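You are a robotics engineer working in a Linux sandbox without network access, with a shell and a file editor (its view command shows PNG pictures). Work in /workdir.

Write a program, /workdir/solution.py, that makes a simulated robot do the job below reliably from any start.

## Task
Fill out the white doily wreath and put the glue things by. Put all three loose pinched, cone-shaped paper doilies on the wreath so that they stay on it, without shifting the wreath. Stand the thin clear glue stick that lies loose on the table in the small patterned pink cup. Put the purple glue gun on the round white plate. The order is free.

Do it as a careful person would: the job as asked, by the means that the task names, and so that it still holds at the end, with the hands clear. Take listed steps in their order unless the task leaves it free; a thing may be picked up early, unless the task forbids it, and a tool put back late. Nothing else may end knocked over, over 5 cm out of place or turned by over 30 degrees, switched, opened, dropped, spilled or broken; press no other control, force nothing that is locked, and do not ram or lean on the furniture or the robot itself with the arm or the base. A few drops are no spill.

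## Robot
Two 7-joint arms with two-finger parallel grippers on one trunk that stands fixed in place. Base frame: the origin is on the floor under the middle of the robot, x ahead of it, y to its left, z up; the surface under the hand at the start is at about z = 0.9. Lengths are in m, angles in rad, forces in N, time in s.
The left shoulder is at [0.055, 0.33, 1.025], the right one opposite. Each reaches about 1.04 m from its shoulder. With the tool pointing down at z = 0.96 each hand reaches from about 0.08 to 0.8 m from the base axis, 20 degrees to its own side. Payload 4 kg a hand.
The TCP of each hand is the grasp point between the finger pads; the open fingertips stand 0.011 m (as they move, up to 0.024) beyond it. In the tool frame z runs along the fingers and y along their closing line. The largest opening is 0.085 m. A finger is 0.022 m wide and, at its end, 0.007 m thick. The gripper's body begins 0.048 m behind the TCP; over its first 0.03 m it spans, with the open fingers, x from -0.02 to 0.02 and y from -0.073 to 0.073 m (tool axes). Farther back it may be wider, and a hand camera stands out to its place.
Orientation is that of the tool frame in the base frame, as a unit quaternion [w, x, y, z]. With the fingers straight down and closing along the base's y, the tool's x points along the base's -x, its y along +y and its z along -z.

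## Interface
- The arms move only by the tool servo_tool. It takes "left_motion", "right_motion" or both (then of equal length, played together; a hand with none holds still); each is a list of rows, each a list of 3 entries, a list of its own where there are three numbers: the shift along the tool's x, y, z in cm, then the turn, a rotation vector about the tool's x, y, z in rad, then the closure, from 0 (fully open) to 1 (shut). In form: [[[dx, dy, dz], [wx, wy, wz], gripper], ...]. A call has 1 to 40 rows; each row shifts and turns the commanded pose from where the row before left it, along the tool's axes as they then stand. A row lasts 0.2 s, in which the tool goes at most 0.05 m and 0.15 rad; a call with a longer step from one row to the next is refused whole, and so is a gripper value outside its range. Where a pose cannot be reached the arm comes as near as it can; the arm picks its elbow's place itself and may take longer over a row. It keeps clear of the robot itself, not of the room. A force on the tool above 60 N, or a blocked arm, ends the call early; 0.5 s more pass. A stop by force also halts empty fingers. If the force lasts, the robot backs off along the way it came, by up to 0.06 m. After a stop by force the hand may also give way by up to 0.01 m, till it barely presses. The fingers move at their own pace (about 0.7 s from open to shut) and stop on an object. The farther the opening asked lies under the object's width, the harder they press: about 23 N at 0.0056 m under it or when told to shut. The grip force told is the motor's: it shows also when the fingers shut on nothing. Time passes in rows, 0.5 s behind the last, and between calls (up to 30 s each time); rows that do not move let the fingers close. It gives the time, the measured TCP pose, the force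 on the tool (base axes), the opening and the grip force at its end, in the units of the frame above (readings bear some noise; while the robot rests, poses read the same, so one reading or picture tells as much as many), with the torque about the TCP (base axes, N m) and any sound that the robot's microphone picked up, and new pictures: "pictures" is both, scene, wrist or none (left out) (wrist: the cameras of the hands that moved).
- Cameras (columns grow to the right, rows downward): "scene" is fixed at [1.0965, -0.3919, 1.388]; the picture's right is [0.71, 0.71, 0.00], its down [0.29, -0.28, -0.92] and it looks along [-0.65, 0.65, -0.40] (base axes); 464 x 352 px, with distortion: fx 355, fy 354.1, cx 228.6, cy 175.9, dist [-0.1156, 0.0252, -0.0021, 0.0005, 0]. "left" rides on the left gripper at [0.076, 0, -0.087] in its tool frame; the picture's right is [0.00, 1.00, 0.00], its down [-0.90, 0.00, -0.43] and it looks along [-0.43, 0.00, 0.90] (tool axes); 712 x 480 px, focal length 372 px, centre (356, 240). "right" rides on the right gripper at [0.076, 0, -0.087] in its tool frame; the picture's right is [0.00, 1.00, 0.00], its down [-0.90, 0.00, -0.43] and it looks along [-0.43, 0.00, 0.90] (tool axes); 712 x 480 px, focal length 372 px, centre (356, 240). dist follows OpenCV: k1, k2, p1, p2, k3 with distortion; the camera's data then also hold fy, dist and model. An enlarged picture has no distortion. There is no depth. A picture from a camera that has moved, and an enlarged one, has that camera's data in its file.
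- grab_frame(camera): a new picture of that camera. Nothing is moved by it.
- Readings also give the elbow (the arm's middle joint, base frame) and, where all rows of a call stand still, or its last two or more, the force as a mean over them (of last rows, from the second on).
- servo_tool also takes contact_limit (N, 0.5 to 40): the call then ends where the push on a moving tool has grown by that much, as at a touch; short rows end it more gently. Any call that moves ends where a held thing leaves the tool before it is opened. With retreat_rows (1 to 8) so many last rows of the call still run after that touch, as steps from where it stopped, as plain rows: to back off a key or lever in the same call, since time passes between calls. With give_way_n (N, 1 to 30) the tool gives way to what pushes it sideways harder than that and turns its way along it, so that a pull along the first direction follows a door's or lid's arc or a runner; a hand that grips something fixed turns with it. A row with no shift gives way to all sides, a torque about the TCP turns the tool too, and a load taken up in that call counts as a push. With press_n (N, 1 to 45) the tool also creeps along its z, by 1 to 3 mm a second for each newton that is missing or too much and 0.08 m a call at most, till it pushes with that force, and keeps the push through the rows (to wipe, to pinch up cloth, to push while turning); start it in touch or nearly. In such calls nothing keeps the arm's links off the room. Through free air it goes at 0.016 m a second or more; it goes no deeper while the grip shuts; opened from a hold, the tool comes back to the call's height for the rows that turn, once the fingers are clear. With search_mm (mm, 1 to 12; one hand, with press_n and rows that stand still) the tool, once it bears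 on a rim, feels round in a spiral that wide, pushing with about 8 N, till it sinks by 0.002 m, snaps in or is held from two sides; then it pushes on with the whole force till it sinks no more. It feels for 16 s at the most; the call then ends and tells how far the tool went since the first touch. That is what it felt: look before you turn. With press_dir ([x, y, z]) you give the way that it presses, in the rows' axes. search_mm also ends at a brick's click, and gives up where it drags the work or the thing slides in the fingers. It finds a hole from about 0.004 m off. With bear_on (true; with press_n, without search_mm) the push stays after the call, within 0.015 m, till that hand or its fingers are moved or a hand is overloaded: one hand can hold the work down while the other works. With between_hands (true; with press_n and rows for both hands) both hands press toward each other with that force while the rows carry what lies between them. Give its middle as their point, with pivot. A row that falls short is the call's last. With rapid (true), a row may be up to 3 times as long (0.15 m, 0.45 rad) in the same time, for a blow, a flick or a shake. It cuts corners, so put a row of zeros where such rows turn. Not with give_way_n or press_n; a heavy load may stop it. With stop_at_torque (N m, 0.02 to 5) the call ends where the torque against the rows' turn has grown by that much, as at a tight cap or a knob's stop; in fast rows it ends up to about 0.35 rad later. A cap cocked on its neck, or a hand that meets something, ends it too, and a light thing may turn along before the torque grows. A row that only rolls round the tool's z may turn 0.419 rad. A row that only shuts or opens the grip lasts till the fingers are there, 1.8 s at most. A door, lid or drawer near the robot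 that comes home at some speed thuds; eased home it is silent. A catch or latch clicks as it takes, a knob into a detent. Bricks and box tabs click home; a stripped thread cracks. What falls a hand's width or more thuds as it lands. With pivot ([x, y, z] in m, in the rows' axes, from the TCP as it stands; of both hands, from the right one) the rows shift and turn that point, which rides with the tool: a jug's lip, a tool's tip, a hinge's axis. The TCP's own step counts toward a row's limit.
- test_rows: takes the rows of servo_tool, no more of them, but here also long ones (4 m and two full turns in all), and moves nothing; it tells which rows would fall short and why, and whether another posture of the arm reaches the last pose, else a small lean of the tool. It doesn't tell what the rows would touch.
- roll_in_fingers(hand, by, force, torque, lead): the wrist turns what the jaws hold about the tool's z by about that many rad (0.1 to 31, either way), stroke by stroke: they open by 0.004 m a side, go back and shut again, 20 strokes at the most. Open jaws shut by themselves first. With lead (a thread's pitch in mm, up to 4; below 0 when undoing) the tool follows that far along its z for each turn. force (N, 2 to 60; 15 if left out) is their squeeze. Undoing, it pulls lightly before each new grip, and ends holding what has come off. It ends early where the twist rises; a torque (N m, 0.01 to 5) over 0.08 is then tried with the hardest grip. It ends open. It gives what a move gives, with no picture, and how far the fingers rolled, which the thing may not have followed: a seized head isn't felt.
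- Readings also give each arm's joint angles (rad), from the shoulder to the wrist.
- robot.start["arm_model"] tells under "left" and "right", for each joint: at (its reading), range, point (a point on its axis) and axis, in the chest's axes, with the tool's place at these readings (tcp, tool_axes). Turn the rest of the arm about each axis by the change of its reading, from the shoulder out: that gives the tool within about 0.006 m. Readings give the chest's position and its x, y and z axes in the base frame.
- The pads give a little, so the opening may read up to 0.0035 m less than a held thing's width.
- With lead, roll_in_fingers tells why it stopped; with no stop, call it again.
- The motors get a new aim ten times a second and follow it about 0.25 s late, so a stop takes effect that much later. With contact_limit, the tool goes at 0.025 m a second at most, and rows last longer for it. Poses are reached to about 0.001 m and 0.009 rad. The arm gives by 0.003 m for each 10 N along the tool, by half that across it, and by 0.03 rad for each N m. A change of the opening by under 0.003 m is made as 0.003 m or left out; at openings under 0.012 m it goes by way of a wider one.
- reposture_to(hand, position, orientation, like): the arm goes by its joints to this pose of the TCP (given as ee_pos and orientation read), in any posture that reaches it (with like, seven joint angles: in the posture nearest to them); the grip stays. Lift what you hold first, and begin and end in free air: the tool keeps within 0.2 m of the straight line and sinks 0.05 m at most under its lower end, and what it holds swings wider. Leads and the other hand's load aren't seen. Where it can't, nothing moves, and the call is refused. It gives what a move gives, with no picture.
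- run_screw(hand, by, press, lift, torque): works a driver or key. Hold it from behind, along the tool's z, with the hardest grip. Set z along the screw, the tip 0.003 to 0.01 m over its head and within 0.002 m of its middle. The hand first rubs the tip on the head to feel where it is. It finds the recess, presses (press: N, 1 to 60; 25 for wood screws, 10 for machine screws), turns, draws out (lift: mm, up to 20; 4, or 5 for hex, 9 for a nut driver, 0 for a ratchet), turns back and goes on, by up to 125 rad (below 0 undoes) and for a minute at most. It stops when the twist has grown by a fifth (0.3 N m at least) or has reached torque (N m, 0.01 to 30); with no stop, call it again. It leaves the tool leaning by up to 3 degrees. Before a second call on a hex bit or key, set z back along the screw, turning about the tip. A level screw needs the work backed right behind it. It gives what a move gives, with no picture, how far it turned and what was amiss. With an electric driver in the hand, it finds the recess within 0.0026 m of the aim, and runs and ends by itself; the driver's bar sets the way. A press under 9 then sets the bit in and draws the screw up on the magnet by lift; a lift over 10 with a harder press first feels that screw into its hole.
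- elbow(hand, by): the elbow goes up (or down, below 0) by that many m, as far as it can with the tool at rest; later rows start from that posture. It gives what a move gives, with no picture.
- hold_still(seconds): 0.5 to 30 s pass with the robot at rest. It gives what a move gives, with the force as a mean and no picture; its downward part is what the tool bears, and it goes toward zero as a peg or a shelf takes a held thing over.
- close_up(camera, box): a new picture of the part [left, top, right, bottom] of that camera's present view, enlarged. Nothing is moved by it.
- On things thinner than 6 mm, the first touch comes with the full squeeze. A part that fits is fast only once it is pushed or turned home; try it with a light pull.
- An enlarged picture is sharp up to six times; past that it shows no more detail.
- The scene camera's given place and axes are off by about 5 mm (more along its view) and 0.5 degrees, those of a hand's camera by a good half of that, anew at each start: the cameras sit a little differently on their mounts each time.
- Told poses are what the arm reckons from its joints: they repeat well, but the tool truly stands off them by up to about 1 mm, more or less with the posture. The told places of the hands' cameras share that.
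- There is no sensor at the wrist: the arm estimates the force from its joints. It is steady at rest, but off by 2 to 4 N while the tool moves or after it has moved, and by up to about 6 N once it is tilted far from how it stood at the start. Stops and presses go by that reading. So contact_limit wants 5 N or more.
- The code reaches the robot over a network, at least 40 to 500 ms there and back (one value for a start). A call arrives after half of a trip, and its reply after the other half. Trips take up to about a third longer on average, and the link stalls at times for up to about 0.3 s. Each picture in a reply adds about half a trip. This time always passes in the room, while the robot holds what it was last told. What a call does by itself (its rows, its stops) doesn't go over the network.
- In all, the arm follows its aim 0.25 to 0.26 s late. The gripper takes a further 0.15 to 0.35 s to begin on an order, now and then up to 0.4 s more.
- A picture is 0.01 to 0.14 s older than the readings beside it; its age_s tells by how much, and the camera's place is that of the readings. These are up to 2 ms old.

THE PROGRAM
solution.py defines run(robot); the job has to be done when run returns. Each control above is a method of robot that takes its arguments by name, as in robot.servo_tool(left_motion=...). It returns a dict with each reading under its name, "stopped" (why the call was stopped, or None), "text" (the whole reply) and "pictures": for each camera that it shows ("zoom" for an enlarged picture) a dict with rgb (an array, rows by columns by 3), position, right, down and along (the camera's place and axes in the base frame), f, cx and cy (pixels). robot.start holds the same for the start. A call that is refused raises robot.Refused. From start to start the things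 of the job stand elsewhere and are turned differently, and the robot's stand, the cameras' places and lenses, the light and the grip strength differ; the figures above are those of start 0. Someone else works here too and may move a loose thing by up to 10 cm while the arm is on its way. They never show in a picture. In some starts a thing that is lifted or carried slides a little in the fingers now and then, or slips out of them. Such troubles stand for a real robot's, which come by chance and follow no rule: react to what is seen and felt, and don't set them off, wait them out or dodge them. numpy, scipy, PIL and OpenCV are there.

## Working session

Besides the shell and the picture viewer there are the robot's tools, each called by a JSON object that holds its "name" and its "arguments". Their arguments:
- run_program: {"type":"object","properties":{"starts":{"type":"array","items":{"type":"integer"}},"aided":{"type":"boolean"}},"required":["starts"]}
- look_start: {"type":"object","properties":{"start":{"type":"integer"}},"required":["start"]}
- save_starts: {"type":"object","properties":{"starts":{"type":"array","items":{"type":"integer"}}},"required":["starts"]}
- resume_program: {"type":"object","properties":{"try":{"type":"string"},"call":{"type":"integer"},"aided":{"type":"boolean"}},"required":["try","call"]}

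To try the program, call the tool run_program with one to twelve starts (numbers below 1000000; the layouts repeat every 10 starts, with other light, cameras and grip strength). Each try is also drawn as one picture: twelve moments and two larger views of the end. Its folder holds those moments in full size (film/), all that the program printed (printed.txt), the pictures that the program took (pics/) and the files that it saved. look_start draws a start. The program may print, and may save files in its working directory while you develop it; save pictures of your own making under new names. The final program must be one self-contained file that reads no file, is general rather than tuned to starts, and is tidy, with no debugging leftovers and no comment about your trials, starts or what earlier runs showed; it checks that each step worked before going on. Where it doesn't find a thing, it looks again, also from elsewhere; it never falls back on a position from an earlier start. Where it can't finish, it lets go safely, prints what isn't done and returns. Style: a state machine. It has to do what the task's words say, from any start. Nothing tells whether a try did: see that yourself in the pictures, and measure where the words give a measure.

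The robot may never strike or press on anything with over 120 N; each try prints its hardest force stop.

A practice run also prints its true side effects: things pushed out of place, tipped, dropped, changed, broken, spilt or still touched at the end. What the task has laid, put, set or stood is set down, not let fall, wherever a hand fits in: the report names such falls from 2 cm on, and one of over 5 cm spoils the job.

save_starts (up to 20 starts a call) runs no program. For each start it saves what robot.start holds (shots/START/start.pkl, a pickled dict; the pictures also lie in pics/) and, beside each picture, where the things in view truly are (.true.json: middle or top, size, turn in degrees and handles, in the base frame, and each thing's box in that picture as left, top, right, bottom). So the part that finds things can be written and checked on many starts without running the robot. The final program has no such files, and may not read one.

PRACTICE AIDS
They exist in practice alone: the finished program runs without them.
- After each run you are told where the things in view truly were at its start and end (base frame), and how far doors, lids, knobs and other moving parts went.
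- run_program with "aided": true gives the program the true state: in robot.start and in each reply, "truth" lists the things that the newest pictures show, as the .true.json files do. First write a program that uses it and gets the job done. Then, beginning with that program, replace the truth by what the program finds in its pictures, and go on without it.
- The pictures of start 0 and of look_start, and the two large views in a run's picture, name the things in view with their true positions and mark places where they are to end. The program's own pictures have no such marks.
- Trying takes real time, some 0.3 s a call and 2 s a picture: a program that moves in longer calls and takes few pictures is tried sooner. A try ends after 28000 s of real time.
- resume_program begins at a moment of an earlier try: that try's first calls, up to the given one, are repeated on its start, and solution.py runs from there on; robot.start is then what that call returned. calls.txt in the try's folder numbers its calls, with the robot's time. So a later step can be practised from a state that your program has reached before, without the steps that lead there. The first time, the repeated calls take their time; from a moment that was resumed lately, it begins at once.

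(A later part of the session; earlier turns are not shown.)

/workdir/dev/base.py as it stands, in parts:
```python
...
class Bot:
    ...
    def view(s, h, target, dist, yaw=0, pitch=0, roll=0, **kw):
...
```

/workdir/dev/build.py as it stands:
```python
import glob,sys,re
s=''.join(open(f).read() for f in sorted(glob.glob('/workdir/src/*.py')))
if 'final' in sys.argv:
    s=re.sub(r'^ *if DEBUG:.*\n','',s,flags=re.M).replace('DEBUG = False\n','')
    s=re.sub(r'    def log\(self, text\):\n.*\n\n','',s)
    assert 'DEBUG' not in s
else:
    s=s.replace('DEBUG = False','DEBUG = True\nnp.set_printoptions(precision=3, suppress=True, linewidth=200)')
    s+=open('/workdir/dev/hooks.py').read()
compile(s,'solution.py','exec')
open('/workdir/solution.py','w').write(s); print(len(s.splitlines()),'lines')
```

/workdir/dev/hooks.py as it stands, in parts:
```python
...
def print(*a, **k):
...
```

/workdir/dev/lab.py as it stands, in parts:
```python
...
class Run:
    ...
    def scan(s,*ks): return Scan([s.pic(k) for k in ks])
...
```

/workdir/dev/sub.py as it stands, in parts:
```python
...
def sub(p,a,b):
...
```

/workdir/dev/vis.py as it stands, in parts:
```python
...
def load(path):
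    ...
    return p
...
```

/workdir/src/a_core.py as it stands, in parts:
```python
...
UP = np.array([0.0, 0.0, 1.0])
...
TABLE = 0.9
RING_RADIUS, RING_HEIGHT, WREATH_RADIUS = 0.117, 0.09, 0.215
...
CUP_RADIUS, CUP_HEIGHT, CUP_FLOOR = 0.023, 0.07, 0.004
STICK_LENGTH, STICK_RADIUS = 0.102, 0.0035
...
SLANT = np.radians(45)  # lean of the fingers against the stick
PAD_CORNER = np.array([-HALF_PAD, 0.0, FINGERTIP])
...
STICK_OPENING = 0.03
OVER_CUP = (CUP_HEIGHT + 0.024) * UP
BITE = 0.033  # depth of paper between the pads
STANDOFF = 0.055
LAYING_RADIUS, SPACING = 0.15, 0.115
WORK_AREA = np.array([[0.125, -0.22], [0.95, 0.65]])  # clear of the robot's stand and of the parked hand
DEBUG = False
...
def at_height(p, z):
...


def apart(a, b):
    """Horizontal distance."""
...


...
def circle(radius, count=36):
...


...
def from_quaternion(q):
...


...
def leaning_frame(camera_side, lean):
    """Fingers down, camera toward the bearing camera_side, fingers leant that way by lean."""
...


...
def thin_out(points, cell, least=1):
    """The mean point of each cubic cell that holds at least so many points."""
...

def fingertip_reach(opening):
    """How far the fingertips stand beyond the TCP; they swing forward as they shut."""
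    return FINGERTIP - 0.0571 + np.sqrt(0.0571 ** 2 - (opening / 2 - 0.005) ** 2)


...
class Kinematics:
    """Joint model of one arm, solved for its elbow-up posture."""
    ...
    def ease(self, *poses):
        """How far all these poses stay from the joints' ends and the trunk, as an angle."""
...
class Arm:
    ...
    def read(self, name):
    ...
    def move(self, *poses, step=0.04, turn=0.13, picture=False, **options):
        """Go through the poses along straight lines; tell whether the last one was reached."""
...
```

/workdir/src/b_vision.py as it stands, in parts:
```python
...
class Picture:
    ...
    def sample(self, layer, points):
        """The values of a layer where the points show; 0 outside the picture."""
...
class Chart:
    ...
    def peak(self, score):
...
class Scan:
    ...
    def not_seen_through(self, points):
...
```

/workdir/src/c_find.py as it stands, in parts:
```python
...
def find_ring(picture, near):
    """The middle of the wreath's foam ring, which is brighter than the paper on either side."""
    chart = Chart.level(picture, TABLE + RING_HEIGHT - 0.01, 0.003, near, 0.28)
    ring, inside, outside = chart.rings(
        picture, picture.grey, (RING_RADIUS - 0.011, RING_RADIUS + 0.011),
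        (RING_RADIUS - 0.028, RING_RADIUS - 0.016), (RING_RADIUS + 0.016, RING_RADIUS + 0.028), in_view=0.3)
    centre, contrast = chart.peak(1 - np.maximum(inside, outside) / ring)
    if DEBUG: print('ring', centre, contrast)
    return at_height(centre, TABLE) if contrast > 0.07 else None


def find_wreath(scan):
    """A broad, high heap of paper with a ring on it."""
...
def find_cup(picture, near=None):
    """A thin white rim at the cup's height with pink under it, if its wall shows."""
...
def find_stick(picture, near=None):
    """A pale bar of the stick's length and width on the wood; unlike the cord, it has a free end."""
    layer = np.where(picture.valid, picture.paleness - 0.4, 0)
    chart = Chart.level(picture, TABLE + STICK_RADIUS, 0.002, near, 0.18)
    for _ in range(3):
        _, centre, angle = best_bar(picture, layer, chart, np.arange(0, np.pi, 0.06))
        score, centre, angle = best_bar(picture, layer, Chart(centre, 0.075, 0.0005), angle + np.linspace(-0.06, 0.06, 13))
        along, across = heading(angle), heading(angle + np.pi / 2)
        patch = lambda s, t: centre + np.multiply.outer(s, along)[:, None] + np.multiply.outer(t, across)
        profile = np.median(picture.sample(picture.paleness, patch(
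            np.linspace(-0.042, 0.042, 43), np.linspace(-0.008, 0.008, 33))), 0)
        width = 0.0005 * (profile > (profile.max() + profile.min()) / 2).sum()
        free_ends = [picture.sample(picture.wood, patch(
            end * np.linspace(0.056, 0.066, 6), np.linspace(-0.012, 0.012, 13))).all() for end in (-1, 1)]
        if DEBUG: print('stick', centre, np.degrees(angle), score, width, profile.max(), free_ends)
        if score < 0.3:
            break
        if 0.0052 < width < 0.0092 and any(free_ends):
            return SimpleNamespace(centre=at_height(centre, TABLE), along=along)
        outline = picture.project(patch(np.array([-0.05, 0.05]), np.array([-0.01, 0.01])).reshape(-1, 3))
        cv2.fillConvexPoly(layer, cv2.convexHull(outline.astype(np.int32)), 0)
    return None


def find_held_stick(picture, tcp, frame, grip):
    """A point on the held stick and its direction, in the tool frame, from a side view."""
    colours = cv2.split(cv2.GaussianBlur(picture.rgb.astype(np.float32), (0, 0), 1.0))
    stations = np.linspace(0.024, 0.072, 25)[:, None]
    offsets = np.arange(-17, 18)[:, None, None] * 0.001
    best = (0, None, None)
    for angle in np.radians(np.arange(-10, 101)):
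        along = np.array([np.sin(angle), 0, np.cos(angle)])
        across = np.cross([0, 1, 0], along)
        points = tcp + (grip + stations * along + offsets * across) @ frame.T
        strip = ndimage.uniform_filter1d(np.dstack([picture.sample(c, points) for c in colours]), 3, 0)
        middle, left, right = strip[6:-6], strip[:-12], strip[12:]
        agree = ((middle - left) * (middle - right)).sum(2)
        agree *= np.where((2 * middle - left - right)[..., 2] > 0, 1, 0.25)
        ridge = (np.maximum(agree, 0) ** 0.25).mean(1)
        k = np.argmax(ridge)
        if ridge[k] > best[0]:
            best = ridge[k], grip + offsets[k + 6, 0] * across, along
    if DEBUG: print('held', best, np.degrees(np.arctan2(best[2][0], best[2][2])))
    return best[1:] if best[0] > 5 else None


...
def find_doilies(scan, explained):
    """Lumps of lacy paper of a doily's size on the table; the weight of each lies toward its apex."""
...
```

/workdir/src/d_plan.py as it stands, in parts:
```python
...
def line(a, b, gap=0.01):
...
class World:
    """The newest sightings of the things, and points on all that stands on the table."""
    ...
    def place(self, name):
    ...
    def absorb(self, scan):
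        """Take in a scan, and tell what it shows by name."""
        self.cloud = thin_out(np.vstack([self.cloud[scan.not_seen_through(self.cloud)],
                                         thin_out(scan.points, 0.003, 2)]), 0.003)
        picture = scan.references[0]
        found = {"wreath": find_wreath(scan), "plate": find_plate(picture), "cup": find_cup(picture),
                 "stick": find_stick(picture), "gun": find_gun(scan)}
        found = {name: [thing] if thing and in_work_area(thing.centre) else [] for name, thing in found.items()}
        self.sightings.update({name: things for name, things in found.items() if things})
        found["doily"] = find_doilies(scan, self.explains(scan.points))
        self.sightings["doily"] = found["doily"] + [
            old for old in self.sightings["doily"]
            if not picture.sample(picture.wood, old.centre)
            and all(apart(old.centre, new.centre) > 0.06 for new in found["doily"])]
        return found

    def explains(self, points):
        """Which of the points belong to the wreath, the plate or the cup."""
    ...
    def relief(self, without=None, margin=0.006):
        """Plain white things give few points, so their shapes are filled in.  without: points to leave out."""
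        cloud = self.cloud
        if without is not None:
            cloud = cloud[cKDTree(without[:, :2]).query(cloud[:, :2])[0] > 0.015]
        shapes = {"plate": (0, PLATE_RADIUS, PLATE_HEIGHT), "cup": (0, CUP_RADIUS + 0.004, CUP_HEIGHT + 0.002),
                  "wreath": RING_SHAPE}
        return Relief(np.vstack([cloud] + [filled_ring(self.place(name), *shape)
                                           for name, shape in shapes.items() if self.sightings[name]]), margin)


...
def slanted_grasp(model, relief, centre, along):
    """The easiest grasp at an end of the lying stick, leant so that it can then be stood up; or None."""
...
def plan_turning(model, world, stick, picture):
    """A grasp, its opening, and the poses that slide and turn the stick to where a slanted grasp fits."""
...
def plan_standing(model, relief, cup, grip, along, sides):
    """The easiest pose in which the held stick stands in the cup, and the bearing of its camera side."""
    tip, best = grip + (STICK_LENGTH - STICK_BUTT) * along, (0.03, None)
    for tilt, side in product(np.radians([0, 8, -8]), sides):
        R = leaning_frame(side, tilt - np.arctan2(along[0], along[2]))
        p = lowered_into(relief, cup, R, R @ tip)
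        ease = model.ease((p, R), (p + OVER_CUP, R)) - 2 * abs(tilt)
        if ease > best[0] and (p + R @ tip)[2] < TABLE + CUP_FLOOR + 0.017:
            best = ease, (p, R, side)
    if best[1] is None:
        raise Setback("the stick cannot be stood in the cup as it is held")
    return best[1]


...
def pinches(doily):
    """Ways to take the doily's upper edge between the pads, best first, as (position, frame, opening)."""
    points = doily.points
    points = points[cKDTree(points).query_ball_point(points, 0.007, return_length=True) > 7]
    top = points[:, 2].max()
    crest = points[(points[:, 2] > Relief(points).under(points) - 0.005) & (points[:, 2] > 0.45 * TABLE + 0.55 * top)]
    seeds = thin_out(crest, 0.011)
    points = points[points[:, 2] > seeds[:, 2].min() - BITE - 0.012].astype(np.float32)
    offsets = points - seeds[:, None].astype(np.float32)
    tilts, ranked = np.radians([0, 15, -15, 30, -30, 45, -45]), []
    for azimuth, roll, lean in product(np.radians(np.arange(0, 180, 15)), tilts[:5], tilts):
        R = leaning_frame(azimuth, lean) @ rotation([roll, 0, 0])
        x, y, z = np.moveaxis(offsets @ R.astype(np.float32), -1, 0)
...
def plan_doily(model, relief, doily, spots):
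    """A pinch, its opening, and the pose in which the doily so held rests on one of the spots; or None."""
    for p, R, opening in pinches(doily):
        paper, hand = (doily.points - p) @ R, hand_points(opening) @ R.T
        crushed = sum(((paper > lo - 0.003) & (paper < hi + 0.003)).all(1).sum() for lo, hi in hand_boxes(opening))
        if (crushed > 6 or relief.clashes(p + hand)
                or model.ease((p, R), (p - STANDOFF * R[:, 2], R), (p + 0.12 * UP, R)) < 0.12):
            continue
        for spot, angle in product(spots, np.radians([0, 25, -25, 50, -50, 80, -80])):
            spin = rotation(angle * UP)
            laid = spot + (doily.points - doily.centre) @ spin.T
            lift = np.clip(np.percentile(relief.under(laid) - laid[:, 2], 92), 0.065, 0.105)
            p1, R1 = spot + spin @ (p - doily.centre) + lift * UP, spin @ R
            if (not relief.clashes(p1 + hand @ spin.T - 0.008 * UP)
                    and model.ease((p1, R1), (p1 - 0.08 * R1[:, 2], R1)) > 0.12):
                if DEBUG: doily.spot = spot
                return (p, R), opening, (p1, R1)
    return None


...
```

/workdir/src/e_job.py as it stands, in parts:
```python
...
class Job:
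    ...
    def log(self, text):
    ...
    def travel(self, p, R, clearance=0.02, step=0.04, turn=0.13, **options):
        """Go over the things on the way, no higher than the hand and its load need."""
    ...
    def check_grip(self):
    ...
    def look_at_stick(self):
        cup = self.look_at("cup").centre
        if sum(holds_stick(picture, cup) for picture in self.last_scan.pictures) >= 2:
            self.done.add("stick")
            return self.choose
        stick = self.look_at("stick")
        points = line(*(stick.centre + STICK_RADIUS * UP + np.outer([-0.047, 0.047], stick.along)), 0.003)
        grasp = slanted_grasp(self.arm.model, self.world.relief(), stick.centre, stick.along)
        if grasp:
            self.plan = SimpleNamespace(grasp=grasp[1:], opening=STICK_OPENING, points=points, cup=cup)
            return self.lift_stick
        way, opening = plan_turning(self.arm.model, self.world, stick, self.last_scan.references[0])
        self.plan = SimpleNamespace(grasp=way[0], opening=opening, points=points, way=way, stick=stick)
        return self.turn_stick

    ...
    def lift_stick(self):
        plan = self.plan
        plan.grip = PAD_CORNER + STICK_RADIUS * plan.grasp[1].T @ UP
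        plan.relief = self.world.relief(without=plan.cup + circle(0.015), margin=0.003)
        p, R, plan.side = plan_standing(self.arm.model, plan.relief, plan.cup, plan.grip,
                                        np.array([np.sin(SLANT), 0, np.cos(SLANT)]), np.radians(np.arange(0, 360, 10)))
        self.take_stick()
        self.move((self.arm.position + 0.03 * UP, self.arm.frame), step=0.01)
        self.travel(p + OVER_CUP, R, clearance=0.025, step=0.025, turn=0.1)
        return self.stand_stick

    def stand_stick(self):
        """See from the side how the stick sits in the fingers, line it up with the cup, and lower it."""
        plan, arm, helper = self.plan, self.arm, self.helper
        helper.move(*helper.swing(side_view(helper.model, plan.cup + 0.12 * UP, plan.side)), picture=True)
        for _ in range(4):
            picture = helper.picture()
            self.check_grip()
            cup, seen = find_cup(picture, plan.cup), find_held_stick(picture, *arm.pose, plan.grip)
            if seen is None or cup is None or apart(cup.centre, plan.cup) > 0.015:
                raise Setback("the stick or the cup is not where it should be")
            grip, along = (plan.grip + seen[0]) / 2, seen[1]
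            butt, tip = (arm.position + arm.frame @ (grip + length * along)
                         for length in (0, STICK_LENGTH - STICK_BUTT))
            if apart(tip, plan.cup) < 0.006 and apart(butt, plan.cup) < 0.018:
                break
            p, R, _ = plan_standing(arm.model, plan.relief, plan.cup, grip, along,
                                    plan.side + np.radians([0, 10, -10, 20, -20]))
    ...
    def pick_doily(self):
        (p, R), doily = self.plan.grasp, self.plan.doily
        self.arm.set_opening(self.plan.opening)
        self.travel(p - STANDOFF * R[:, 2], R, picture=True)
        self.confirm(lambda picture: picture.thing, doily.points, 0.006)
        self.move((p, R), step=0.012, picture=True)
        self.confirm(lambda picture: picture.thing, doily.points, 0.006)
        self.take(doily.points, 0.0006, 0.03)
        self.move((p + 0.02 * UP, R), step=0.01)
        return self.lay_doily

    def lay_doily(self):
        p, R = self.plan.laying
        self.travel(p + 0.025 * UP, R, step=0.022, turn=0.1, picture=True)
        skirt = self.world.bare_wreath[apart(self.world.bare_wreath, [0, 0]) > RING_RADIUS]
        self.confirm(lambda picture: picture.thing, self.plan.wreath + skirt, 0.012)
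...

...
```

View /workdir/tmp/m.png

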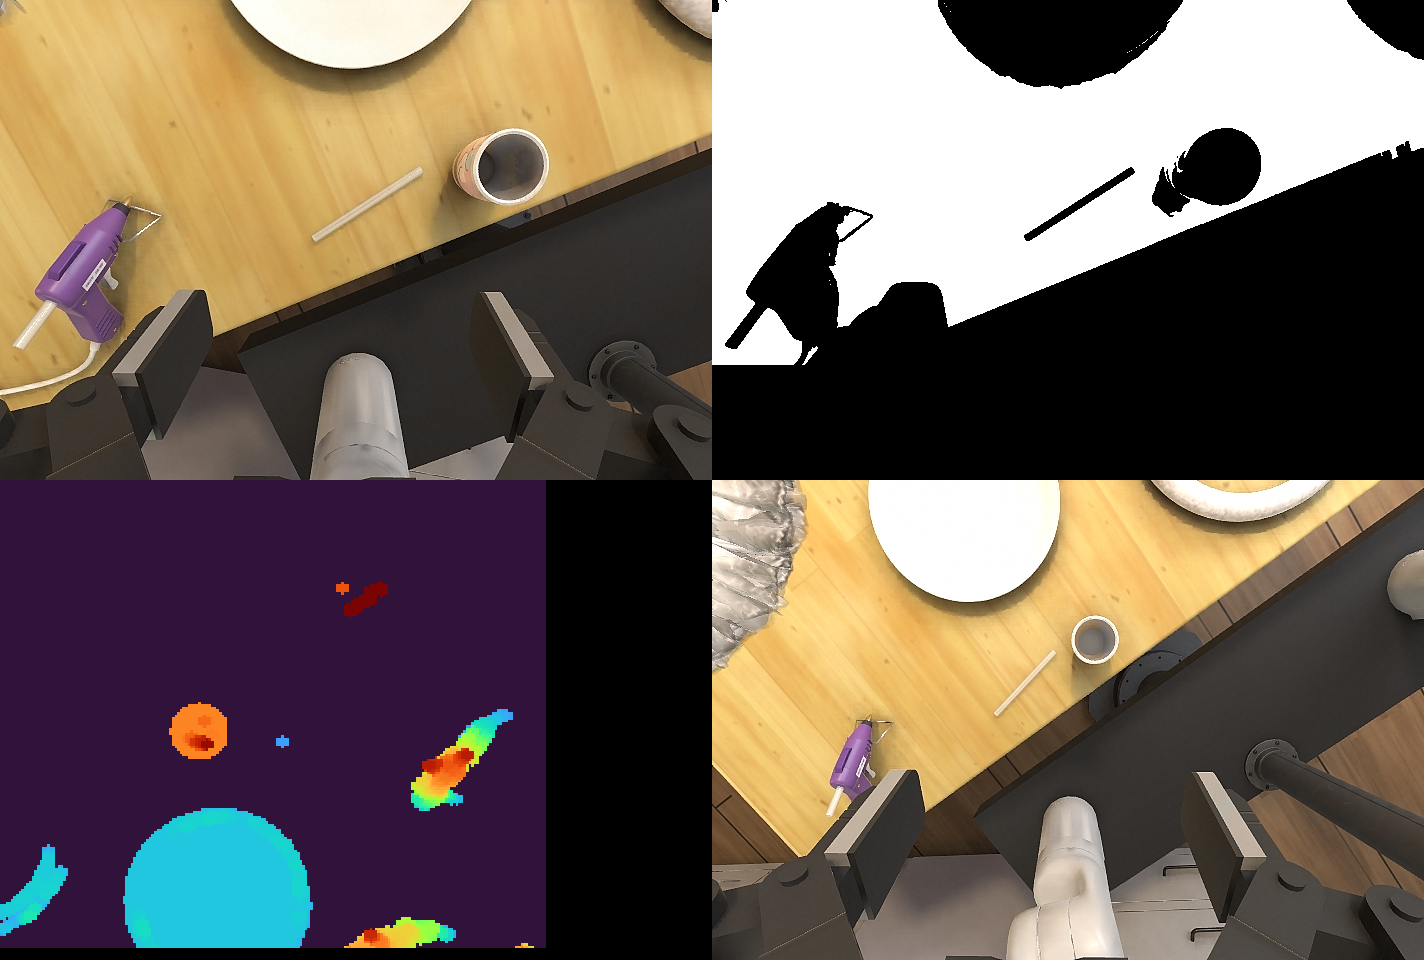

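```bash
cd /workdir && cat > tmp/v4.py <<'E'
exec(open('/workdir/dev/lab.py').read())
import re
for d in sorted(glob.glob('/workdir/runs/0*')):
    if not os.path.exists(d+'/calls.pkl') or not os.path.exists(d+'/log.txt'): continue
    name=os.path.basename(d)
    if int(name[:3])<8: continue
    r=Run(name); L=open(d+'/log.txt').read().splitlines()
    lays=[int(re.search(r'#(\d+)',l)[1]) for l in L if '] #' in l and 'lay_doily' in l]
    for k in lays:
        def get(j,idx=None):
            t=r.calls[j][2].get('truth'); p=np.array(r.calls[j][2]['left_ee_pos']); R=from_quaternion(r.calls[j][2]['left_orientation'])
            ds=[x for x in t if 'pinched' in x['name']]
            x=min(ds,key=lambda x:np.linalg.norm(np.array(x['centre'])-(p if idx is None else idx)))
            wr=[x for x in t if 'wreath' in x['name']]
            return x,p,R,(wr[0] if wr else None)
        try:
            x0,p0,R0,w0=get(k-2); x1,p1,R1,w1=get(k+1); x2,p2,R2,_=get(k+2); x3,_,_,w3=get(k+5,np.array(x2['centre']))
        except Exception as e: print(name,k,'skip',e); continue
        rigid=R1@R0.T@(np.array(x0['centre'])-p0); now=np.array(x1['centre'])-p1
        low=min(c[2] for c in x1['corners'])-p1[2]; low2=min(c[2] for c in x1['own_corners'])-p1[2]
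        W=np.array(w3['centre'])
        print(name,k,'rigid',rigid.round(3),'now',now.round(3),'low %.3f %.3f (rigid %.3f)'%(low,low2,0.9-p0[2]),'tcpz %.3f'%p1[2],'r: rigid %.3f held %.3f set %.3f end %.3f'%(apart(p1+rigid,W),apart(x1['centre'],W),apart(x2['centre'],W),apart(x3['centre'],W)),'z %.3f %.3f'%(x2['centre'][2],x3['centre'][2]),'yaw',w3['yaw'])
E
python3 tmp/v4.py
```

```text
008_start0 36 rigid [-0.004  0.013 -0.069] now [-0.017  0.015 -0.068] low -0.085 -0.084 (rigid -0.088) tcpz 1.107 r: rigid 0.104 held 0.110 set 0.110 end 0.067 z 1.012 0.980 yaw 0.0
008_start0 53 rigid [ 0.01   0.001 -0.043] now [ 0.01   0.    -0.044] low -0.066 -0.036 (rigid -0.065) tcpz 1.083 r: rigid 0.107 held 0.106 set 0.106 end 0.046 z 1.013 0.954 yaw 0.0
008_start0 70 rigid [-0.028 -0.012 -0.054] now [-0.028 -0.021 -0.055] low -0.072 -0.068 (rigid -0.071) tcpz 1.088 r: rigid 0.129 held 0.121 set 0.121 end 0.135 z 1.010 1.001 yaw 0.0
009_start0 133 rigid [-0.015  0.006 -0.052] now [-0.015  0.002 -0.055] low -0.067 -0.084 (rigid -0.071) tcpz 1.092 r: rigid 0.141 held 0.137 set 0.139 end 0.133 z 1.013 1.002 yaw 0.0
009_start0 150 rigid [ 0.009  0.001 -0.043] now [ 0.009  0.001 -0.044] low -0.064 -0.036 (rigid -0.065) tcpz 1.085 r: rigid 0.138 held 0.138 set 0.139 end 0.130 z 1.015 1.012 yaw 0.0
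009_start0 167 rigid [-0.019 -0.003 -0.061] now [-0.003 -0.    -0.068] low -0.081 -0.101 (rigid -0.078) tcpz 1.147 r: rigid 0.314 held 0.318 set 0.317 end 0.316 z 0.960 0.917 yaw 0.0
009_start0 187 rigid [-0.021 -0.003 -0.057] now [-0.005  0.002 -0.064] low -0.077 -0.097 (rigid -0.074) tcpz 1.125 r: rigid 0.315 held 0.317 set 0.320 end 0.319 z 0.942 0.917 yaw 0.0
009_start0 213 rigid [-0.02  -0.002 -0.061] now [-0.004  0.008 -0.069] low -0.094 -0.103 (rigid -0.078) tcpz 1.152 r: rigid 0.319 held 0.318 set 0.320 end 0.319 z 0.965 0.917 yaw 0.0
009_start0 233 rigid [-0.017  0.003 -0.059] now [-0.004 -0.001 -0.067] low -0.092 -0.098 (rigid -0.076) tcpz 1.108 r: rigid 0.152 held 0.143 set 0.146 end 0.150 z 1.018 0.999 yaw 0.0
009_start2 117 rigid [-0.011 -0.006 -0.051] now [-0.014 -0.008 -0.054] low -0.066 -0.083 (rigid -0.070) tcpz 1.098 r: rigid 0.147 held 0.145 set 0.145 end 0.290 z 1.075 0.920 yaw 0.0
009_start2 138 rigid [ 0.007 -0.002 -0.042] now [ 0.01  -0.001 -0.041] low -0.064 -0.034 (rigid -0.064) tcpz 1.094 r: rigid 0.143 held 0.144 set 0.144 end 0.290 z 1.082 0.920 yaw 0.0
009_start2 159 rigid [ 0.006 -0.    -0.041] now [ 0.008  0.    -0.041] low -0.063 -0.033 (rigid -0.063) tcpz 1.091 r: rigid 0.141 held 0.141 set 0.141 end 0.290 z 1.080 0.920 yaw 0.0
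009_start2 180 rigid [ 0.007 -0.001 -0.044] now [ 0.01  -0.    -0.042] low -0.062 -0.034 (rigid -0.066) tcpz 1.090 r: rigid 0.142 held 0.143 set 0.143 end 0.290 z 1.078 0.920 yaw 0.0
009_start2 201 rigid [-0.01  -0.006 -0.05 ] now [-0.013 -0.01  -0.054] low -0.066 -0.083 (rigid -0.070) tcpz 1.098 r: rigid 0.143 held 0.139 set 0.140 end 0.287 z 1.073 0.920 yaw 0.0
009_start2 222 rigid [ 0.004  0.002 -0.042] now [ 0.008  0.002 -0.041] low -0.060 -0.032 (rigid -0.064) tcpz 1.090 r: rigid 0.141 held 0.141 set 0.141 end 0.287 z 1.079 0.920 yaw 0.0
009_start2 243 rigid [-0.011 -0.004 -0.049] now [-0.014 -0.01  -0.053] low -0.066 -0.080 (rigid -0.069) tcpz 1.099 r: rigid 0.146 held 0.140 set 0.140 end 0.283 z 1.075 0.920 yaw 0.0
009_start7 62 rigid [ 0.02   0.027 -0.044] now [ 0.019  0.011 -0.049] low -0.058 -0.073 (rigid -0.063) tcpz 1.089 r: rigid 0.144 held 0.133 set 0.132 end 0.129 z 1.017 1.015 yaw 0.0
009_start7 79 rigid [ 0.005  0.003 -0.039] now [ 0.008 -0.    -0.039] low -0.057 -0.027 (rigid -0.061) tcpz 1.082 r: rigid 0.141 held 0.139 set 0.138 end 0.129 z 1.075 1.015 yaw 0.0
009_start7 100 rigid [ 0.006  0.003 -0.039] now [ 0.008  0.001 -0.04 ] low -0.060 -0.030 (rigid -0.061) tcpz 1.085 r: rigid 0.139 held 0.138 set 0.138 end 0.129 z 1.075 1.015 yaw 0.0
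009_start7 121 rigid [ 0.006  0.001 -0.04 ] now [ 0.007  0.001 -0.04 ] low -0.061 -0.034 (rigid -0.062) tcpz 1.082 r: rigid 0.140 held 0.140 set 0.140 end 0.129 z 1.072 1.015 yaw 0.0
009_start7 142 rigid [ 0.006  0.    -0.04 ] now [ 0.007  0.    -0.04 ] low -0.062 -0.033 (rigid -0.062) tcpz 1.082 r: rigid 0.140 held 0.140 set 0.139 end 0.129 z 1.072 1.015 yaw 0.0
009_start7 163 rigid [ 0.006  0.003 -0.04 ] now [ 0.008  0.    -0.04 ] low -0.060 -0.028 (rigid -0.062) tcpz 1.083 r: rigid 0.140 held 0.138 set 0.139 end 0.129 z 1.073 1.015 yaw 0.0
009_start7 184 rigid [ 0.007 -0.001 -0.039] now [ 0.008 -0.002 -0.039] low -0.061 -0.032 (rigid -0.061) tcpz 1.101 r: rigid 0.138 held 0.138 set 0.138 end 0.129 z 1.044 1.015 yaw 0.0
010_start0 60 rigid [-0.008  0.013 -0.051] now [-0.007  0.009 -0.054] low -0.066 -0.082 (rigid -0.070) tcpz 1.087 r: rigid 0.144 held 0.140 set 0.141 end 0.130 z 1.015 1.003 yaw 0.0
010_start0 77 rigid [ 0.01  -0.    -0.043] now [ 0.009 -0.001 -0.043] low -0.065 -0.035 (rigid -0.065) tcpz 1.076 r: rigid 0.136 held 0.137 set 0.140 end 0.137 z 1.008 1.010 yaw 0.0
010_start0 94 rigid [-0.02  -0.003 -0.061] now [-0.005  0.    -0.068] low -0.089 -0.097 (rigid -0.078) tcpz 1.087 r: rigid 0.157 held 0.144 set 0.151 end 0.153 z 1.000 0.995 yaw 0.0
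010_start2 60 rigid [ 0.006 -0.002 -0.04 ] now [ 0.008 -0.001 -0.039] low -0.059 -0.031 (rigid -0.062) tcpz 1.084 r: rigid 0.143 held 0.144 set 0.144 end 0.148 z 1.021 1.012 yaw 0.0
010_start2 77 rigid [ 0.023  0.024 -0.035] now [ 0.021  0.016 -0.04 ] low -0.051 -0.061 (rigid -0.054) tcpz 1.080 r: rigid 0.149 held 0.145 set 0.143 end 0.147 z 1.020 1.008 yaw 0.0
010_start2 100 rigid [ 0.031 -0.024 -0.031] now [ 0.032 -0.03  -0.032] low -0.049 -0.043 (rigid -0.048) tcpz 1.056 r: rigid 0.155 held 0.158 set 0.154 end 0.157 z 1.008 0.997 yaw 0.0
010_start4 69 rigid [-0.013  0.009 -0.051] now [-0.013  0.007 -0.053] low -0.065 -0.081 (rigid -0.070) tcpz 1.096 r: rigid 0.153 held 0.152 set 0.154 end 0.145 z 1.024 1.009 yaw 0.0
010_start4 116 rigid [ 0.002 -0.    -0.043] now [ 0.007  0.001 -0.042] low -0.062 -0.034 (rigid -0.065) tcpz 1.072 r: rigid 0.150 held 0.147 set 0.147 end 0.148 z 1.009 0.993 yaw 0.0
010_start4 133 rigid [-0.024 -0.009 -0.076] now [-0.002  0.001 -0.086] low -0.098 -0.118 (rigid -0.094) tcpz 1.109 r: rigid 0.152 held 0.130 set 0.132 end 0.134 z 1.009 1.006 yaw 0.0
010_start6 73 rigid [ 0.027  0.022 -0.037] now [ 0.013 -0.025 -0.044] low -0.107 -0.090 (rigid -0.055) tcpz 1.069 r: rigid 0.140 held 0.095 set 0.091 end 0.050 z 1.005 0.971 yaw -1.0
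010_start6 90 rigid [ 0.013 -0.007 -0.039] now [ 0.011 -0.008 -0.04 ] low -0.062 -0.035 (rigid -0.061) tcpz 1.067 r: rigid 0.144 held 0.145 set 0.145 end 0.140 z 1.007 1.008 yaw -1.0
010_start6 113 rigid [-0.022  0.002 -0.045] now [-0.013  0.003 -0.05 ] low -0.078 -0.078 (rigid -0.061) tcpz 1.068 r: rigid 0.159 held 0.151 set 0.151 end 0.153 z 1.000 0.995 yaw -1.0
```

View /workdir/runs/010_start6/film.png

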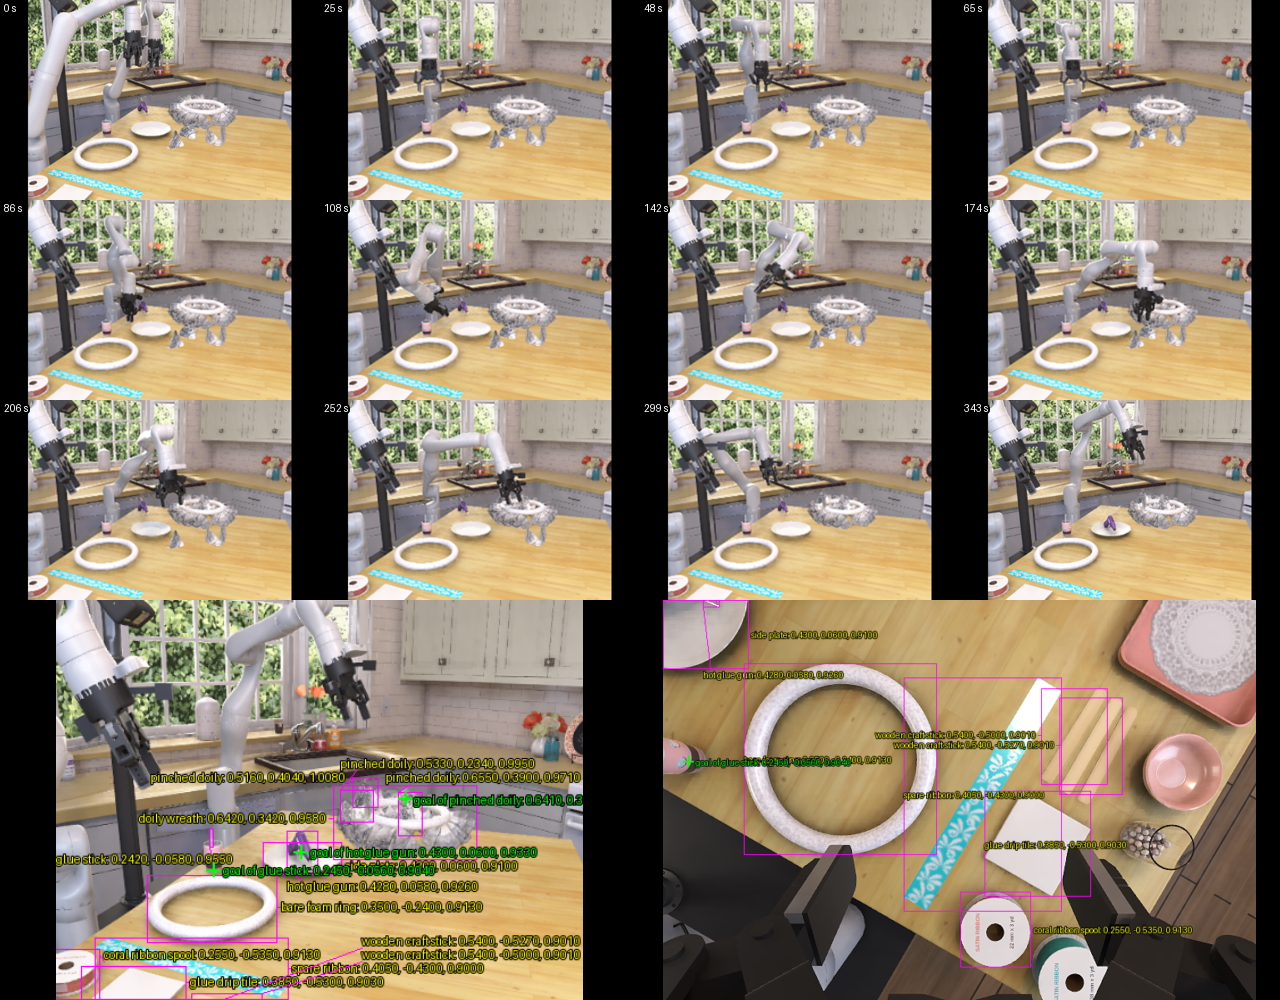

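```bash
cd /workdir && cat runs/010_start6/printed.txt | cut -c1-1500; ls runs/010_start6/film; python3 - <<'E'
import pickle
c=pickle.load(open('/workdir/runs/010_start6/calls.pkl','rb'))
for x in c[-1][2]['truth']:
    if 'wreath' in x['name'] or 'plate' in x['name'] or 'cup' in x['name']: print(x)
E
```

```text
turn_stick: a thing is no longer where it was seen
All done.
t 343.3 cpu 38
00_0s.png
01_25s.png
02_48s.png
03_65s.png
04_86s.png
05_108s.png
06_142s.png
07_174s.png
08_206s.png
09_252s.png
10_299s.png
11_343s.png
{'name': 'doily wreath', 'centre': [0.642, 0.342, 0.958], 'size': [0.398, 0.406, 0.117], 'yaw': -1.0, 'tilt': 0, 'foot_top_z': [0.9, 1.017]}
{'name': 'candle cup', 'top': [0.245, -0.056, 0.904], 'size': [0.024, 0.024], 'yaw': 140.0}
{'name': 'side plate', 'centre': [0.43, 0.06, 0.91], 'size': [0.2, 0.197, 0.02], 'yaw': 0.0, 'tilt': 0, 'foot_top_z': [0.9, 0.92]}
```

```bash
cd /workdir && cat dev/sub.py && cat > tmp/e1.py <<'E'
exec(open('/workdir/dev/sub.py').read())
# held stick by difference
sub(C,'''def find_held_stick(picture, tcp, frame, grip):
    """A point on the held stick and its direction, in the tool frame, from a side view."""
    colours = cv2.split(cv2.GaussianBlur(picture.rgb.astype(np.float32), (0, 0), 1.0))
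''','''def find_held_stick(picture, background, tcp, frame, grip):
    """A point on the held stick and its direction, in the tool frame, from side views with and without it."""
    colours = cv2.split(cv2.GaussianBlur(picture.rgb.astype(np.float32) - background.rgb, (0, 0), 1.0))
''')
sub(C,'''        agree = ((middle - left) * (middle - right)).sum(2)
        agree *= np.where((2 * middle - left - right)[..., 2] > 0, 1, 0.25)
        ridge = (np.maximum(agree, 0) ** 0.25).mean(1)
''','''        ridge = (np.maximum(((middle - left) * (middle - right)).sum(2), 0) ** 0.25).mean(1)
''')
sub(C,'best[0] > 5 else','best[0] > 3.8 else')
sub(A,'OVER_CUP = (CUP_HEIGHT + 0.024) * UP\n','OVER_CUP = (CUP_HEIGHT + 0.024) * UP\nWELL_OVER_CUP = OVER_CUP + 0.065 * UP\n')
sub(D,'ease = model.ease((p, R), (p + OVER_CUP, R)) - 2','ease = model.ease((p, R), (p + OVER_CUP, R), (p + WELL_OVER_CUP, R)) - 2')
sub(J,'''        self.travel(p + OVER_CUP, R, clearance=0.025, step=0.025, turn=0.1)
''','''        self.travel(p + WELL_OVER_CUP, R, clearance=0.025, step=0.025, turn=0.1)
''')
sub(J,'''        for _ in range(4):
            picture = helper.picture()
            self.check_grip()
            cup, seen = find_cup(picture, plan.cup), find_held_stick(picture, *arm.pose, plan.grip)
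''','''        background = helper.picture()
        self.move((arm.position + OVER_CUP - WELL_OVER_CUP, arm.frame), step=0.015)
        for _ in range(4):
            picture = helper.picture()
            self.check_grip()
            cup, seen = find_cup(picture, plan.cup), find_held_stick(picture, background, *arm.pose, plan.grip)
''')
# stick points
sub(C,'''            return SimpleNamespace(centre=at_height(centre, TABLE), along=along)
''','''            return SimpleNamespace(centre=at_height(centre, TABLE), along=along,
                                   points=patch(np.linspace(-0.047, 0.047, 33), np.zeros(1))[:, 0])
''')
sub(J,'''        points = line(*(stick.centre + STICK_RADIUS * UP + np.outer([-0.047, 0.047], stick.along)), 0.003)
''','')
sub(J,'opening=STICK_OPENING, points=points, cup=cup)','opening=STICK_OPENING, points=stick.points, cup=cup)')
sub(J,'opening=opening, points=points, way=way','opening=opening, points=stick.points, way=way')
sub(D,'''        found["doily"] = find_doilies(scan, self.explains(scan.points))
''','''        for stick in found["stick"]:
            self.cloud = away_from(stick.points, self.cloud, 0.008)
        found["doily"] = find_doilies(scan, self.explains(scan.points))
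''')
sub(D,'''        self.cloud = thin_out(np.vstack([self.cloud[scan.not_seen_through(self.cloud)],
                                         thin_out(scan.points, 0.003, 2)]), 0.003)
''','''        new = crowded(thin_out(scan.points, 0.003, 2), 0.009, 5)
        self.cloud = thin_out(np.vstack([self.cloud[scan.not_seen_through(self.cloud)], new]), 0.003)
''')
sub(D,'''        cloud = self.cloud
        if without is not None:
            cloud = cloud[cKDTree(without[:, :2]).query(cloud[:, :2])[0] > 0.015]
''','''        cloud = self.cloud if without is None else away_from(without, self.cloud, 0.015)
''')
sub(D,'''    points = doily.points
    points = points[cKDTree(points).query_ball_point(points, 0.007, return_length=True) > 7]
''','''    points = crowded(doily.points, 0.007, 8)
''')
sub(A,'''def fingertip_reach(opening):''','''def crowded(points, radius, least):
    """The points that have at least so many within the radius."""
    return points[cKDTree(points).query_ball_point(points, radius, return_length=True) >= least]


def away_from(others, points, distance):
    """The points that, seen from above, lie farther than that from all the others."""
    return points[cKDTree(others[:, :2]).query(points[:, :2])[0] > distance]


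def fingertip_reach(opening):''')
# false rings
sub(C,'''    centre, contrast = chart.peak(1 - np.maximum(inside, outside) / ring)
    if DEBUG: print('ring', centre, contrast)
    return at_height(centre, TABLE) if contrast > 0.07 else None
''','''    close = apart(chart.points(*np.indices(ring.shape)), near) < 0.1
    centre, contrast = chart.peak(close * (1 - np.maximum(inside, outside) / ring))
    in_view = picture.sample(picture.valid, centre + circle(RING_RADIUS)).mean()
    if DEBUG: print('ring', centre, contrast, in_view)
    return at_height(centre, TABLE) if contrast > 0.07 and in_view > 0.6 else None
''')
# doily carry
sub(J,'self.travel(p + 0.025 * UP, R, step=0.022, turn=0.1, picture=True)','self.travel(p + 0.035 * UP, R, clearance=0.06, step=0.022, turn=0.1, picture=True)')
sub(J,'''        self.move((p + 0.02 * UP, R), step=0.01)
        return self.lay_doily''','''        self.move((p + 0.06 * UP, R), step=0.012)
        return self.lay_doily''')
sub(D,'''            p1, R1 = spot + spin @ (p - doily.centre) + lift * UP, spin @ R
''','''            p1, R1 = spot + spin @ (p - doily.centre) * SAG + lift * UP, spin @ R
''')
sub(A,'STANDOFF = 0.055\n','STANDOFF = 0.055\nSAG = np.array([0.75, 0.75, 1.0])  # lifted paper swings part of the way under the fingers\n')
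E
python3 tmp/e1.py && python3 dev/build.py
cat > tmp/v5.py <<'E'
exec(open('/workdir/dev/lab.py').read())
for run in ['010_start%d'%k for k in (0,2,4,5,6,9)]+['009_start7']:
    r=Run(run); model=Kinematics(r.calls[0][2],'left'); w=World()
    for ks in ((3,4,5),(6,7,8),(9,10,11),(12,13,14)): s=r.scan(*ks); f=w.absorb(s); print('  ',{k:[x.centre[:2].round(3).tolist() for x in v] for k,v in f.items() if v})
    st=f['stick'][0]; cup=w.place('cup'); t=time.time()
    print(run,'stick',st.centre,st.points[0],'cup',cup,'high',thin_out(w.cloud[(w.cloud[:,2]>0.985)&(apart(w.cloud,w.place('wreath'))>0.22)],0.03).round(3).tolist())
    print('  slanted',slanted_grasp(model,w.relief(),st.centre,st.along) is not None)
    try:
        way,o=plan_turning(model,w,st,s.references[0]); print('  turn',[(p.round(3).tolist(),R[:,0].round(2).tolist()) for p,R in way],o,'%.1fs'%(time.time()-t))
    except Setback as e: print('  ',e)
    R=leaning_frame(0,SLANT); grip=PAD_CORNER+STICK_RADIUS*R.T@UP
    p,R,side=plan_standing(model,w.relief(without=cup+circle(0.015),margin=0.003),cup,grip,np.array([.707,0,.707]),np.radians(np.arange(0,360,10))); print('  stand',p,R[:,2],np.degrees(side),model.ease((p,R),(p+WELL_OVER_CUP,R)))
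E
python3 tmp/v5.py
```

```text
A,B,C,D,J=('/workdir/src/'+n for n in ('a_core.py','b_vision.py','c_find.py','d_plan.py','e_job.py'))
def sub(p,a,b):
    s=open(p).read(); assert s.count(a)==1,(p,a[:80],s.count(a)); open(p,'w').write(s.replace(a,b))
def cut(p,a,b,new):
    """replace from the start of a up to (not including) b"""
    s=open(p).read(); assert s.count(a)==1,(p,a,s.count(a)); i=s.index(a); j=s.index(b,i+1) if b else len(s)
    open(p,'w').write(s[:i]+new+s[j:])
1485 lines
   {'wreath': [[0.592, 0.334]], 'doily': [[0.539, -0.052], [0.584, 0.043], [0.708, 0.038]]}
   {'plate': [[0.374, 0.055]], 'cup': [[0.157, 0.004]], 'stick': [[0.189, 0.122]], 'gun': [[0.225, 0.325]]}
   {'plate': [[0.374, 0.057]], 'cup': [[0.157, 0.008]], 'stick': [[0.188, 0.125]]}
   {'plate': [[0.373, 0.057]], 'cup': [[0.157, 0.005]], 'stick': [[0.189, 0.123]]}
010_start0 stick [0.1887 0.123  0.9   ] [0.1966 0.0767 0.9035] cup [0.1567 0.0052 0.9   ] high [[0.134, 0.326, 1.075], [0.129, 0.332, 1.072], [0.207, 0.331, 0.985]]
  slanted False
  turn [([0.189, 0.119, 0.924], [-0.17, 0.99, 0.0]), ([0.219, 0.149, 0.924], [-0.17, 0.99, 0.0]), ([0.216, 0.15, 0.924], [0.77, 0.64, 0.0])] 0.03 0.1s
  stand [0.1729 0.0189 1.0042] [-0.5417 -0.4545 -0.7071] 40.0 0.38908037979507926
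   {'plate': [[0.478, 0.113]], 'doily': [[0.643, 0.013], [0.686, 0.101], [0.812, 0.087]]}
   {'plate': [[0.479, 0.115]], 'cup': [[0.263, -0.003]], 'stick': [[0.294, 0.178]], 'gun': [[0.34, 0.378]], 'doily': [[0.522, 0.335]]}
   {'plate': [[0.479, 0.111]], 'cup': [[0.264, -0.003]], 'stick': [[0.293, 0.177]]}
   {'cup': [[0.262, -0.004]], 'stick': [[0.293, 0.178]], 'gun': [[0.339, 0.382]]}Traceback (most recent call last):
  File "/workdir/tmp/v5.py", line 6, in <module>
    print(run,'stick',st.centre,st.points[0],'cup',cup,'high',thin_out(w.cloud[(w.cloud[:,2]>0.985)&(apart(w.cloud,w.place('wreath'))>0.22)],0.03).round(3).tolist())
                                                                                                     ~~~~~^^^^^^^^^^^^^^^^^^^^^^^^^^^
  File "/workdir/src/a_core.py", line 79, in apart
    return np.linalg.norm(np.asarray(a)[..., :2] - np.asarray(b)[..., :2], axis=-1)
                                                   ~~~~~~~~~~~~~^^^^^^^^^
IndexError: too many indices for array: array is 0-dimensional, but 1 were indexed
```

```bash
cd /workdir && cat > tmp/v6.py <<'E'
exec(open('/workdir/dev/lab.py').read())
DEBUG=True
for run in ['010_start%d'%k for k in (0,2,4,5,6,9)]+['009_start7']:
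    r=Run(run); print(run,[x['centre'] for x in r.calls[0][2]['truth'] if 'wreath' in x['name']])
    for ks in ((3,4,5),(6,7,8)): find_wreath(r.scan(*ks))
E
python3 tmp/v6.py; grep -h -A1 '^heap' runs/010_start{0,2,4,6}/log.txt | grep -B1 '^ring' | grep -v '^--' | paste - - | awk '{print}' | cut -c1-130
```

```text
010_start0 [[0.593, 0.341, 0.958]]
heap [0.5772 0.3462 0.97  ] 0.8226056694984436
ring [0.5922 0.3342 0.98  ] 0.1912778615951538 0.8333333333333334
heap [0.5372 0.2744 0.97  ] 0.4868433177471161
ring [0.5912 0.3314 0.98  ] 0.22453093528747559 0.3055555555555556
010_start2 [[0.693, 0.391, 0.958]]
heap [0.713  0.5627 0.97  ] 0.6755438446998596
ring [0.653  0.5447 0.98  ] 0.06895136833190918 0.4444444444444444
heap [0.4712 0.4663 0.97  ] 0.1178046464920044
010_start4 [[0.593, 0.391, 0.958]]
heap [0.5843 0.3842 0.97  ] 0.7130336761474609
ring [0.5993 0.3932 0.98  ] 0.13631516695022583 0.8055555555555556
heap [0.5305 0.3935 0.97  ] 0.41716477274894714
010_start5 [[0.693, 0.441, 0.958]]
heap [0.6669 0.4428 0.97  ] 0.7924155592918396
ring [0.6939 0.4398 0.98  ] 0.20495527982711792 0.8611111111111112
heap [0.4801 0.4711 0.97  ] 0.10754667967557907
010_start6 [[0.643, 0.341, 0.958]]
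heap [0.6248 0.3473 0.97  ] 0.8070690035820007
ring [0.6368 0.3353 0.98  ] 0.17480206489562988 0.8611111111111112
heap [0.5374 0.2366 0.97  ] 0.29165777564048767
010_start9 [[0.693, 0.441, 0.958]]
heap [0.6838 0.4382 0.97  ] 0.6307211518287659
ring [0.7048 0.4412 0.98  ] 0.11930227279663086 0.8611111111111112
heap [0.4833 0.4757 0.97  ] 0.09359034895896912
009_start7 [[0.643, 0.441, 0.958]]
heap [0.625  0.4365 0.97  ] 0.6684751510620117
ring [0.646  0.4365 0.98  ] 0.1503819227218628 0.7222222222222222
heap [0.518  0.4541 0.97  ] 0.24535593390464783
heap [0.577 0.346 0.97 ] 0.8226056694984436	ring [0.592 0.334 0.98 ] 0.1912778615951538
heap [0.537 0.274 0.97 ] 0.4868433177471161	ring [0.591 0.331 0.98 ] 0.22453093528747559
heap [0.581 0.347 0.97 ] 0.8958157896995544	ring [0.596 0.332 0.98 ] 0.24683338403701782
heap [0.583 0.348 0.97 ] 0.8926337361335754	ring [0.595 0.33  0.98 ] 0.2203613519668579
heap [0.578 0.349 0.97 ] 0.9004932641983032	ring [0.596 0.328 0.98 ] 0.20436447858810425
heap [0.578 0.347 0.97 ] 0.8994659185409546	ring [0.596 0.329 0.98 ] 0.2144770622253418
heap [0.604 0.278 0.97 ] 0.6267849206924438	ring [0.595 0.335 0.98 ] 0.19483304023742676
heap [0.606 0.285 0.97 ] 0.6298753023147583	ring [0.594 0.336 0.98 ] 0.198222815990448
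heap [0.535 0.273 0.97 ] 0.4912739098072052	ring [0.589 0.3   0.98 ] 0.11550378799438477
heap [0.576 0.353 0.97 ] 0.8240827918052673	ring [0.591 0.332 0.98 ] 0.2076507806777954
heap [0.713 0.563 0.97 ] 0.6755438446998596	ring [0.695 0.392 0.98 ] 0.11873835325241089
heap [0.677 0.4   0.97 ] 0.8377343416213989	ring [0.695 0.391 0.98 ] 0.10993790626525879
heap [0.679 0.402 0.97 ] 0.8515195846557617	ring [0.694 0.39  0.98 ] 0.17483043670654297
heap [0.678 0.401 0.97 ] 0.8479852080345154	ring [0.693 0.389 0.98 ] 0.10892921686172485
heap [0.676 0.399 0.97 ] 0.8664069771766663	ring [0.694 0.39  0.98 ] 0.16622257232666016
heap [0.653 0.376 0.97 ] 0.5731534957885742	ring [0.695 0.391 0.98 ] 0.17937684059143066
heap [0.652 0.375 0.97 ] 0.5537867546081543	ring [0.694 0.393 0.98 ] 0.14220154285430908
heap [0.673 0.388 0.97 ] 0.6825845241546631	ring [0.694 0.391 0.98 ] 0.12016063928604126
heap [0.584 0.384 0.97 ] 0.7130336761474609	ring [0.656 0.615 0.98 ] 0.18209856748580933
heap [0.592 0.41  0.97 ] 0.809184193611145	ring [0.592 0.389 0.98 ] 0.13843446969985962
heap [0.587 0.4   0.97 ] 0.8965513110160828	ring [0.596 0.394 0.98 ] 0.13099366426467896
heap [0.559 0.391 0.97 ] 0.6209463477134705	ring [0.331 0.385 0.98 ] 0.11187368631362915
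heap [0.542 0.394 0.97 ] 0.43417373299598694	ring [0.53  0.487 0.98 ] 0.0427628755569458
heap [0.583 0.386 0.97 ] 0.7757785320281982	ring [0.595 0.392 0.98 ] 0.16136419773101807
heap [0.585 0.403 0.97 ] 0.8955596685409546	ring [0.597 0.394 0.98 ] 0.1356756091117859
heap [0.606 0.354 0.97 ] 0.5961074233055115	ring [0.588 0.39  0.98 ] 0.1245986819267273
heap [0.585 0.407 0.97 ] 0.9017847180366516	ring [0.597 0.392 0.98 ] 0.1365298628807068
heap [0.581 0.403 0.97 ] 0.8988595008850098	ring [0.596 0.394 0.98 ] 0.1374465823173523
heap [0.585 0.36  0.97 ] 0.64938884973526	ring [0.597 0.39  0.98 ] 0.17419296503067017
heap [0.575 0.365 0.97 ] 0.6492910981178284	ring [0.599 0.392 0.98 ] 0.16848474740982056
heap [0.524 0.404 0.97 ] 0.427432119846344	ring [0.572 0.425 0.98 ] 0.05576503276824951
heap [0.585 0.384 0.97 ] 0.7529594302177429	ring [0.657 0.612 0.98 ] 0.17837709188461304
heap [0.625 0.347 0.97 ] 0.8070690035820007	ring [0.637 0.335 0.98 ] 0.17480206489562988
heap [0.626 0.345 0.97 ] 0.8855983018875122	ring [0.641 0.333 0.98 ] 0.17603111267089844
heap [0.624 0.35  0.97 ] 0.8853733539581299	ring [0.639 0.335 0.98 ] 0.16787797212600708
heap [0.628 0.352 0.97 ] 0.884279727935791	ring [0.64  0.334 0.98 ] 0.17973101139068604
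heap [0.628 0.344 0.97 ] 0.8509371876716614	ring [0.64  0.335 0.98 ] 0.14303946495056152
heap [0.643 0.294 0.97 ] 0.6236246824264526	ring [0.637 0.339 0.98 ] 0.17262887954711914
heap [0.638 0.304 0.97 ] 0.6533177495002747	ring [0.638 0.34  0.98 ] 0.17693358659744263
heap [0.621 0.348 0.97 ] 0.8119811415672302	ring [0.636 0.336 0.98 ] 0.17304778099060059
```

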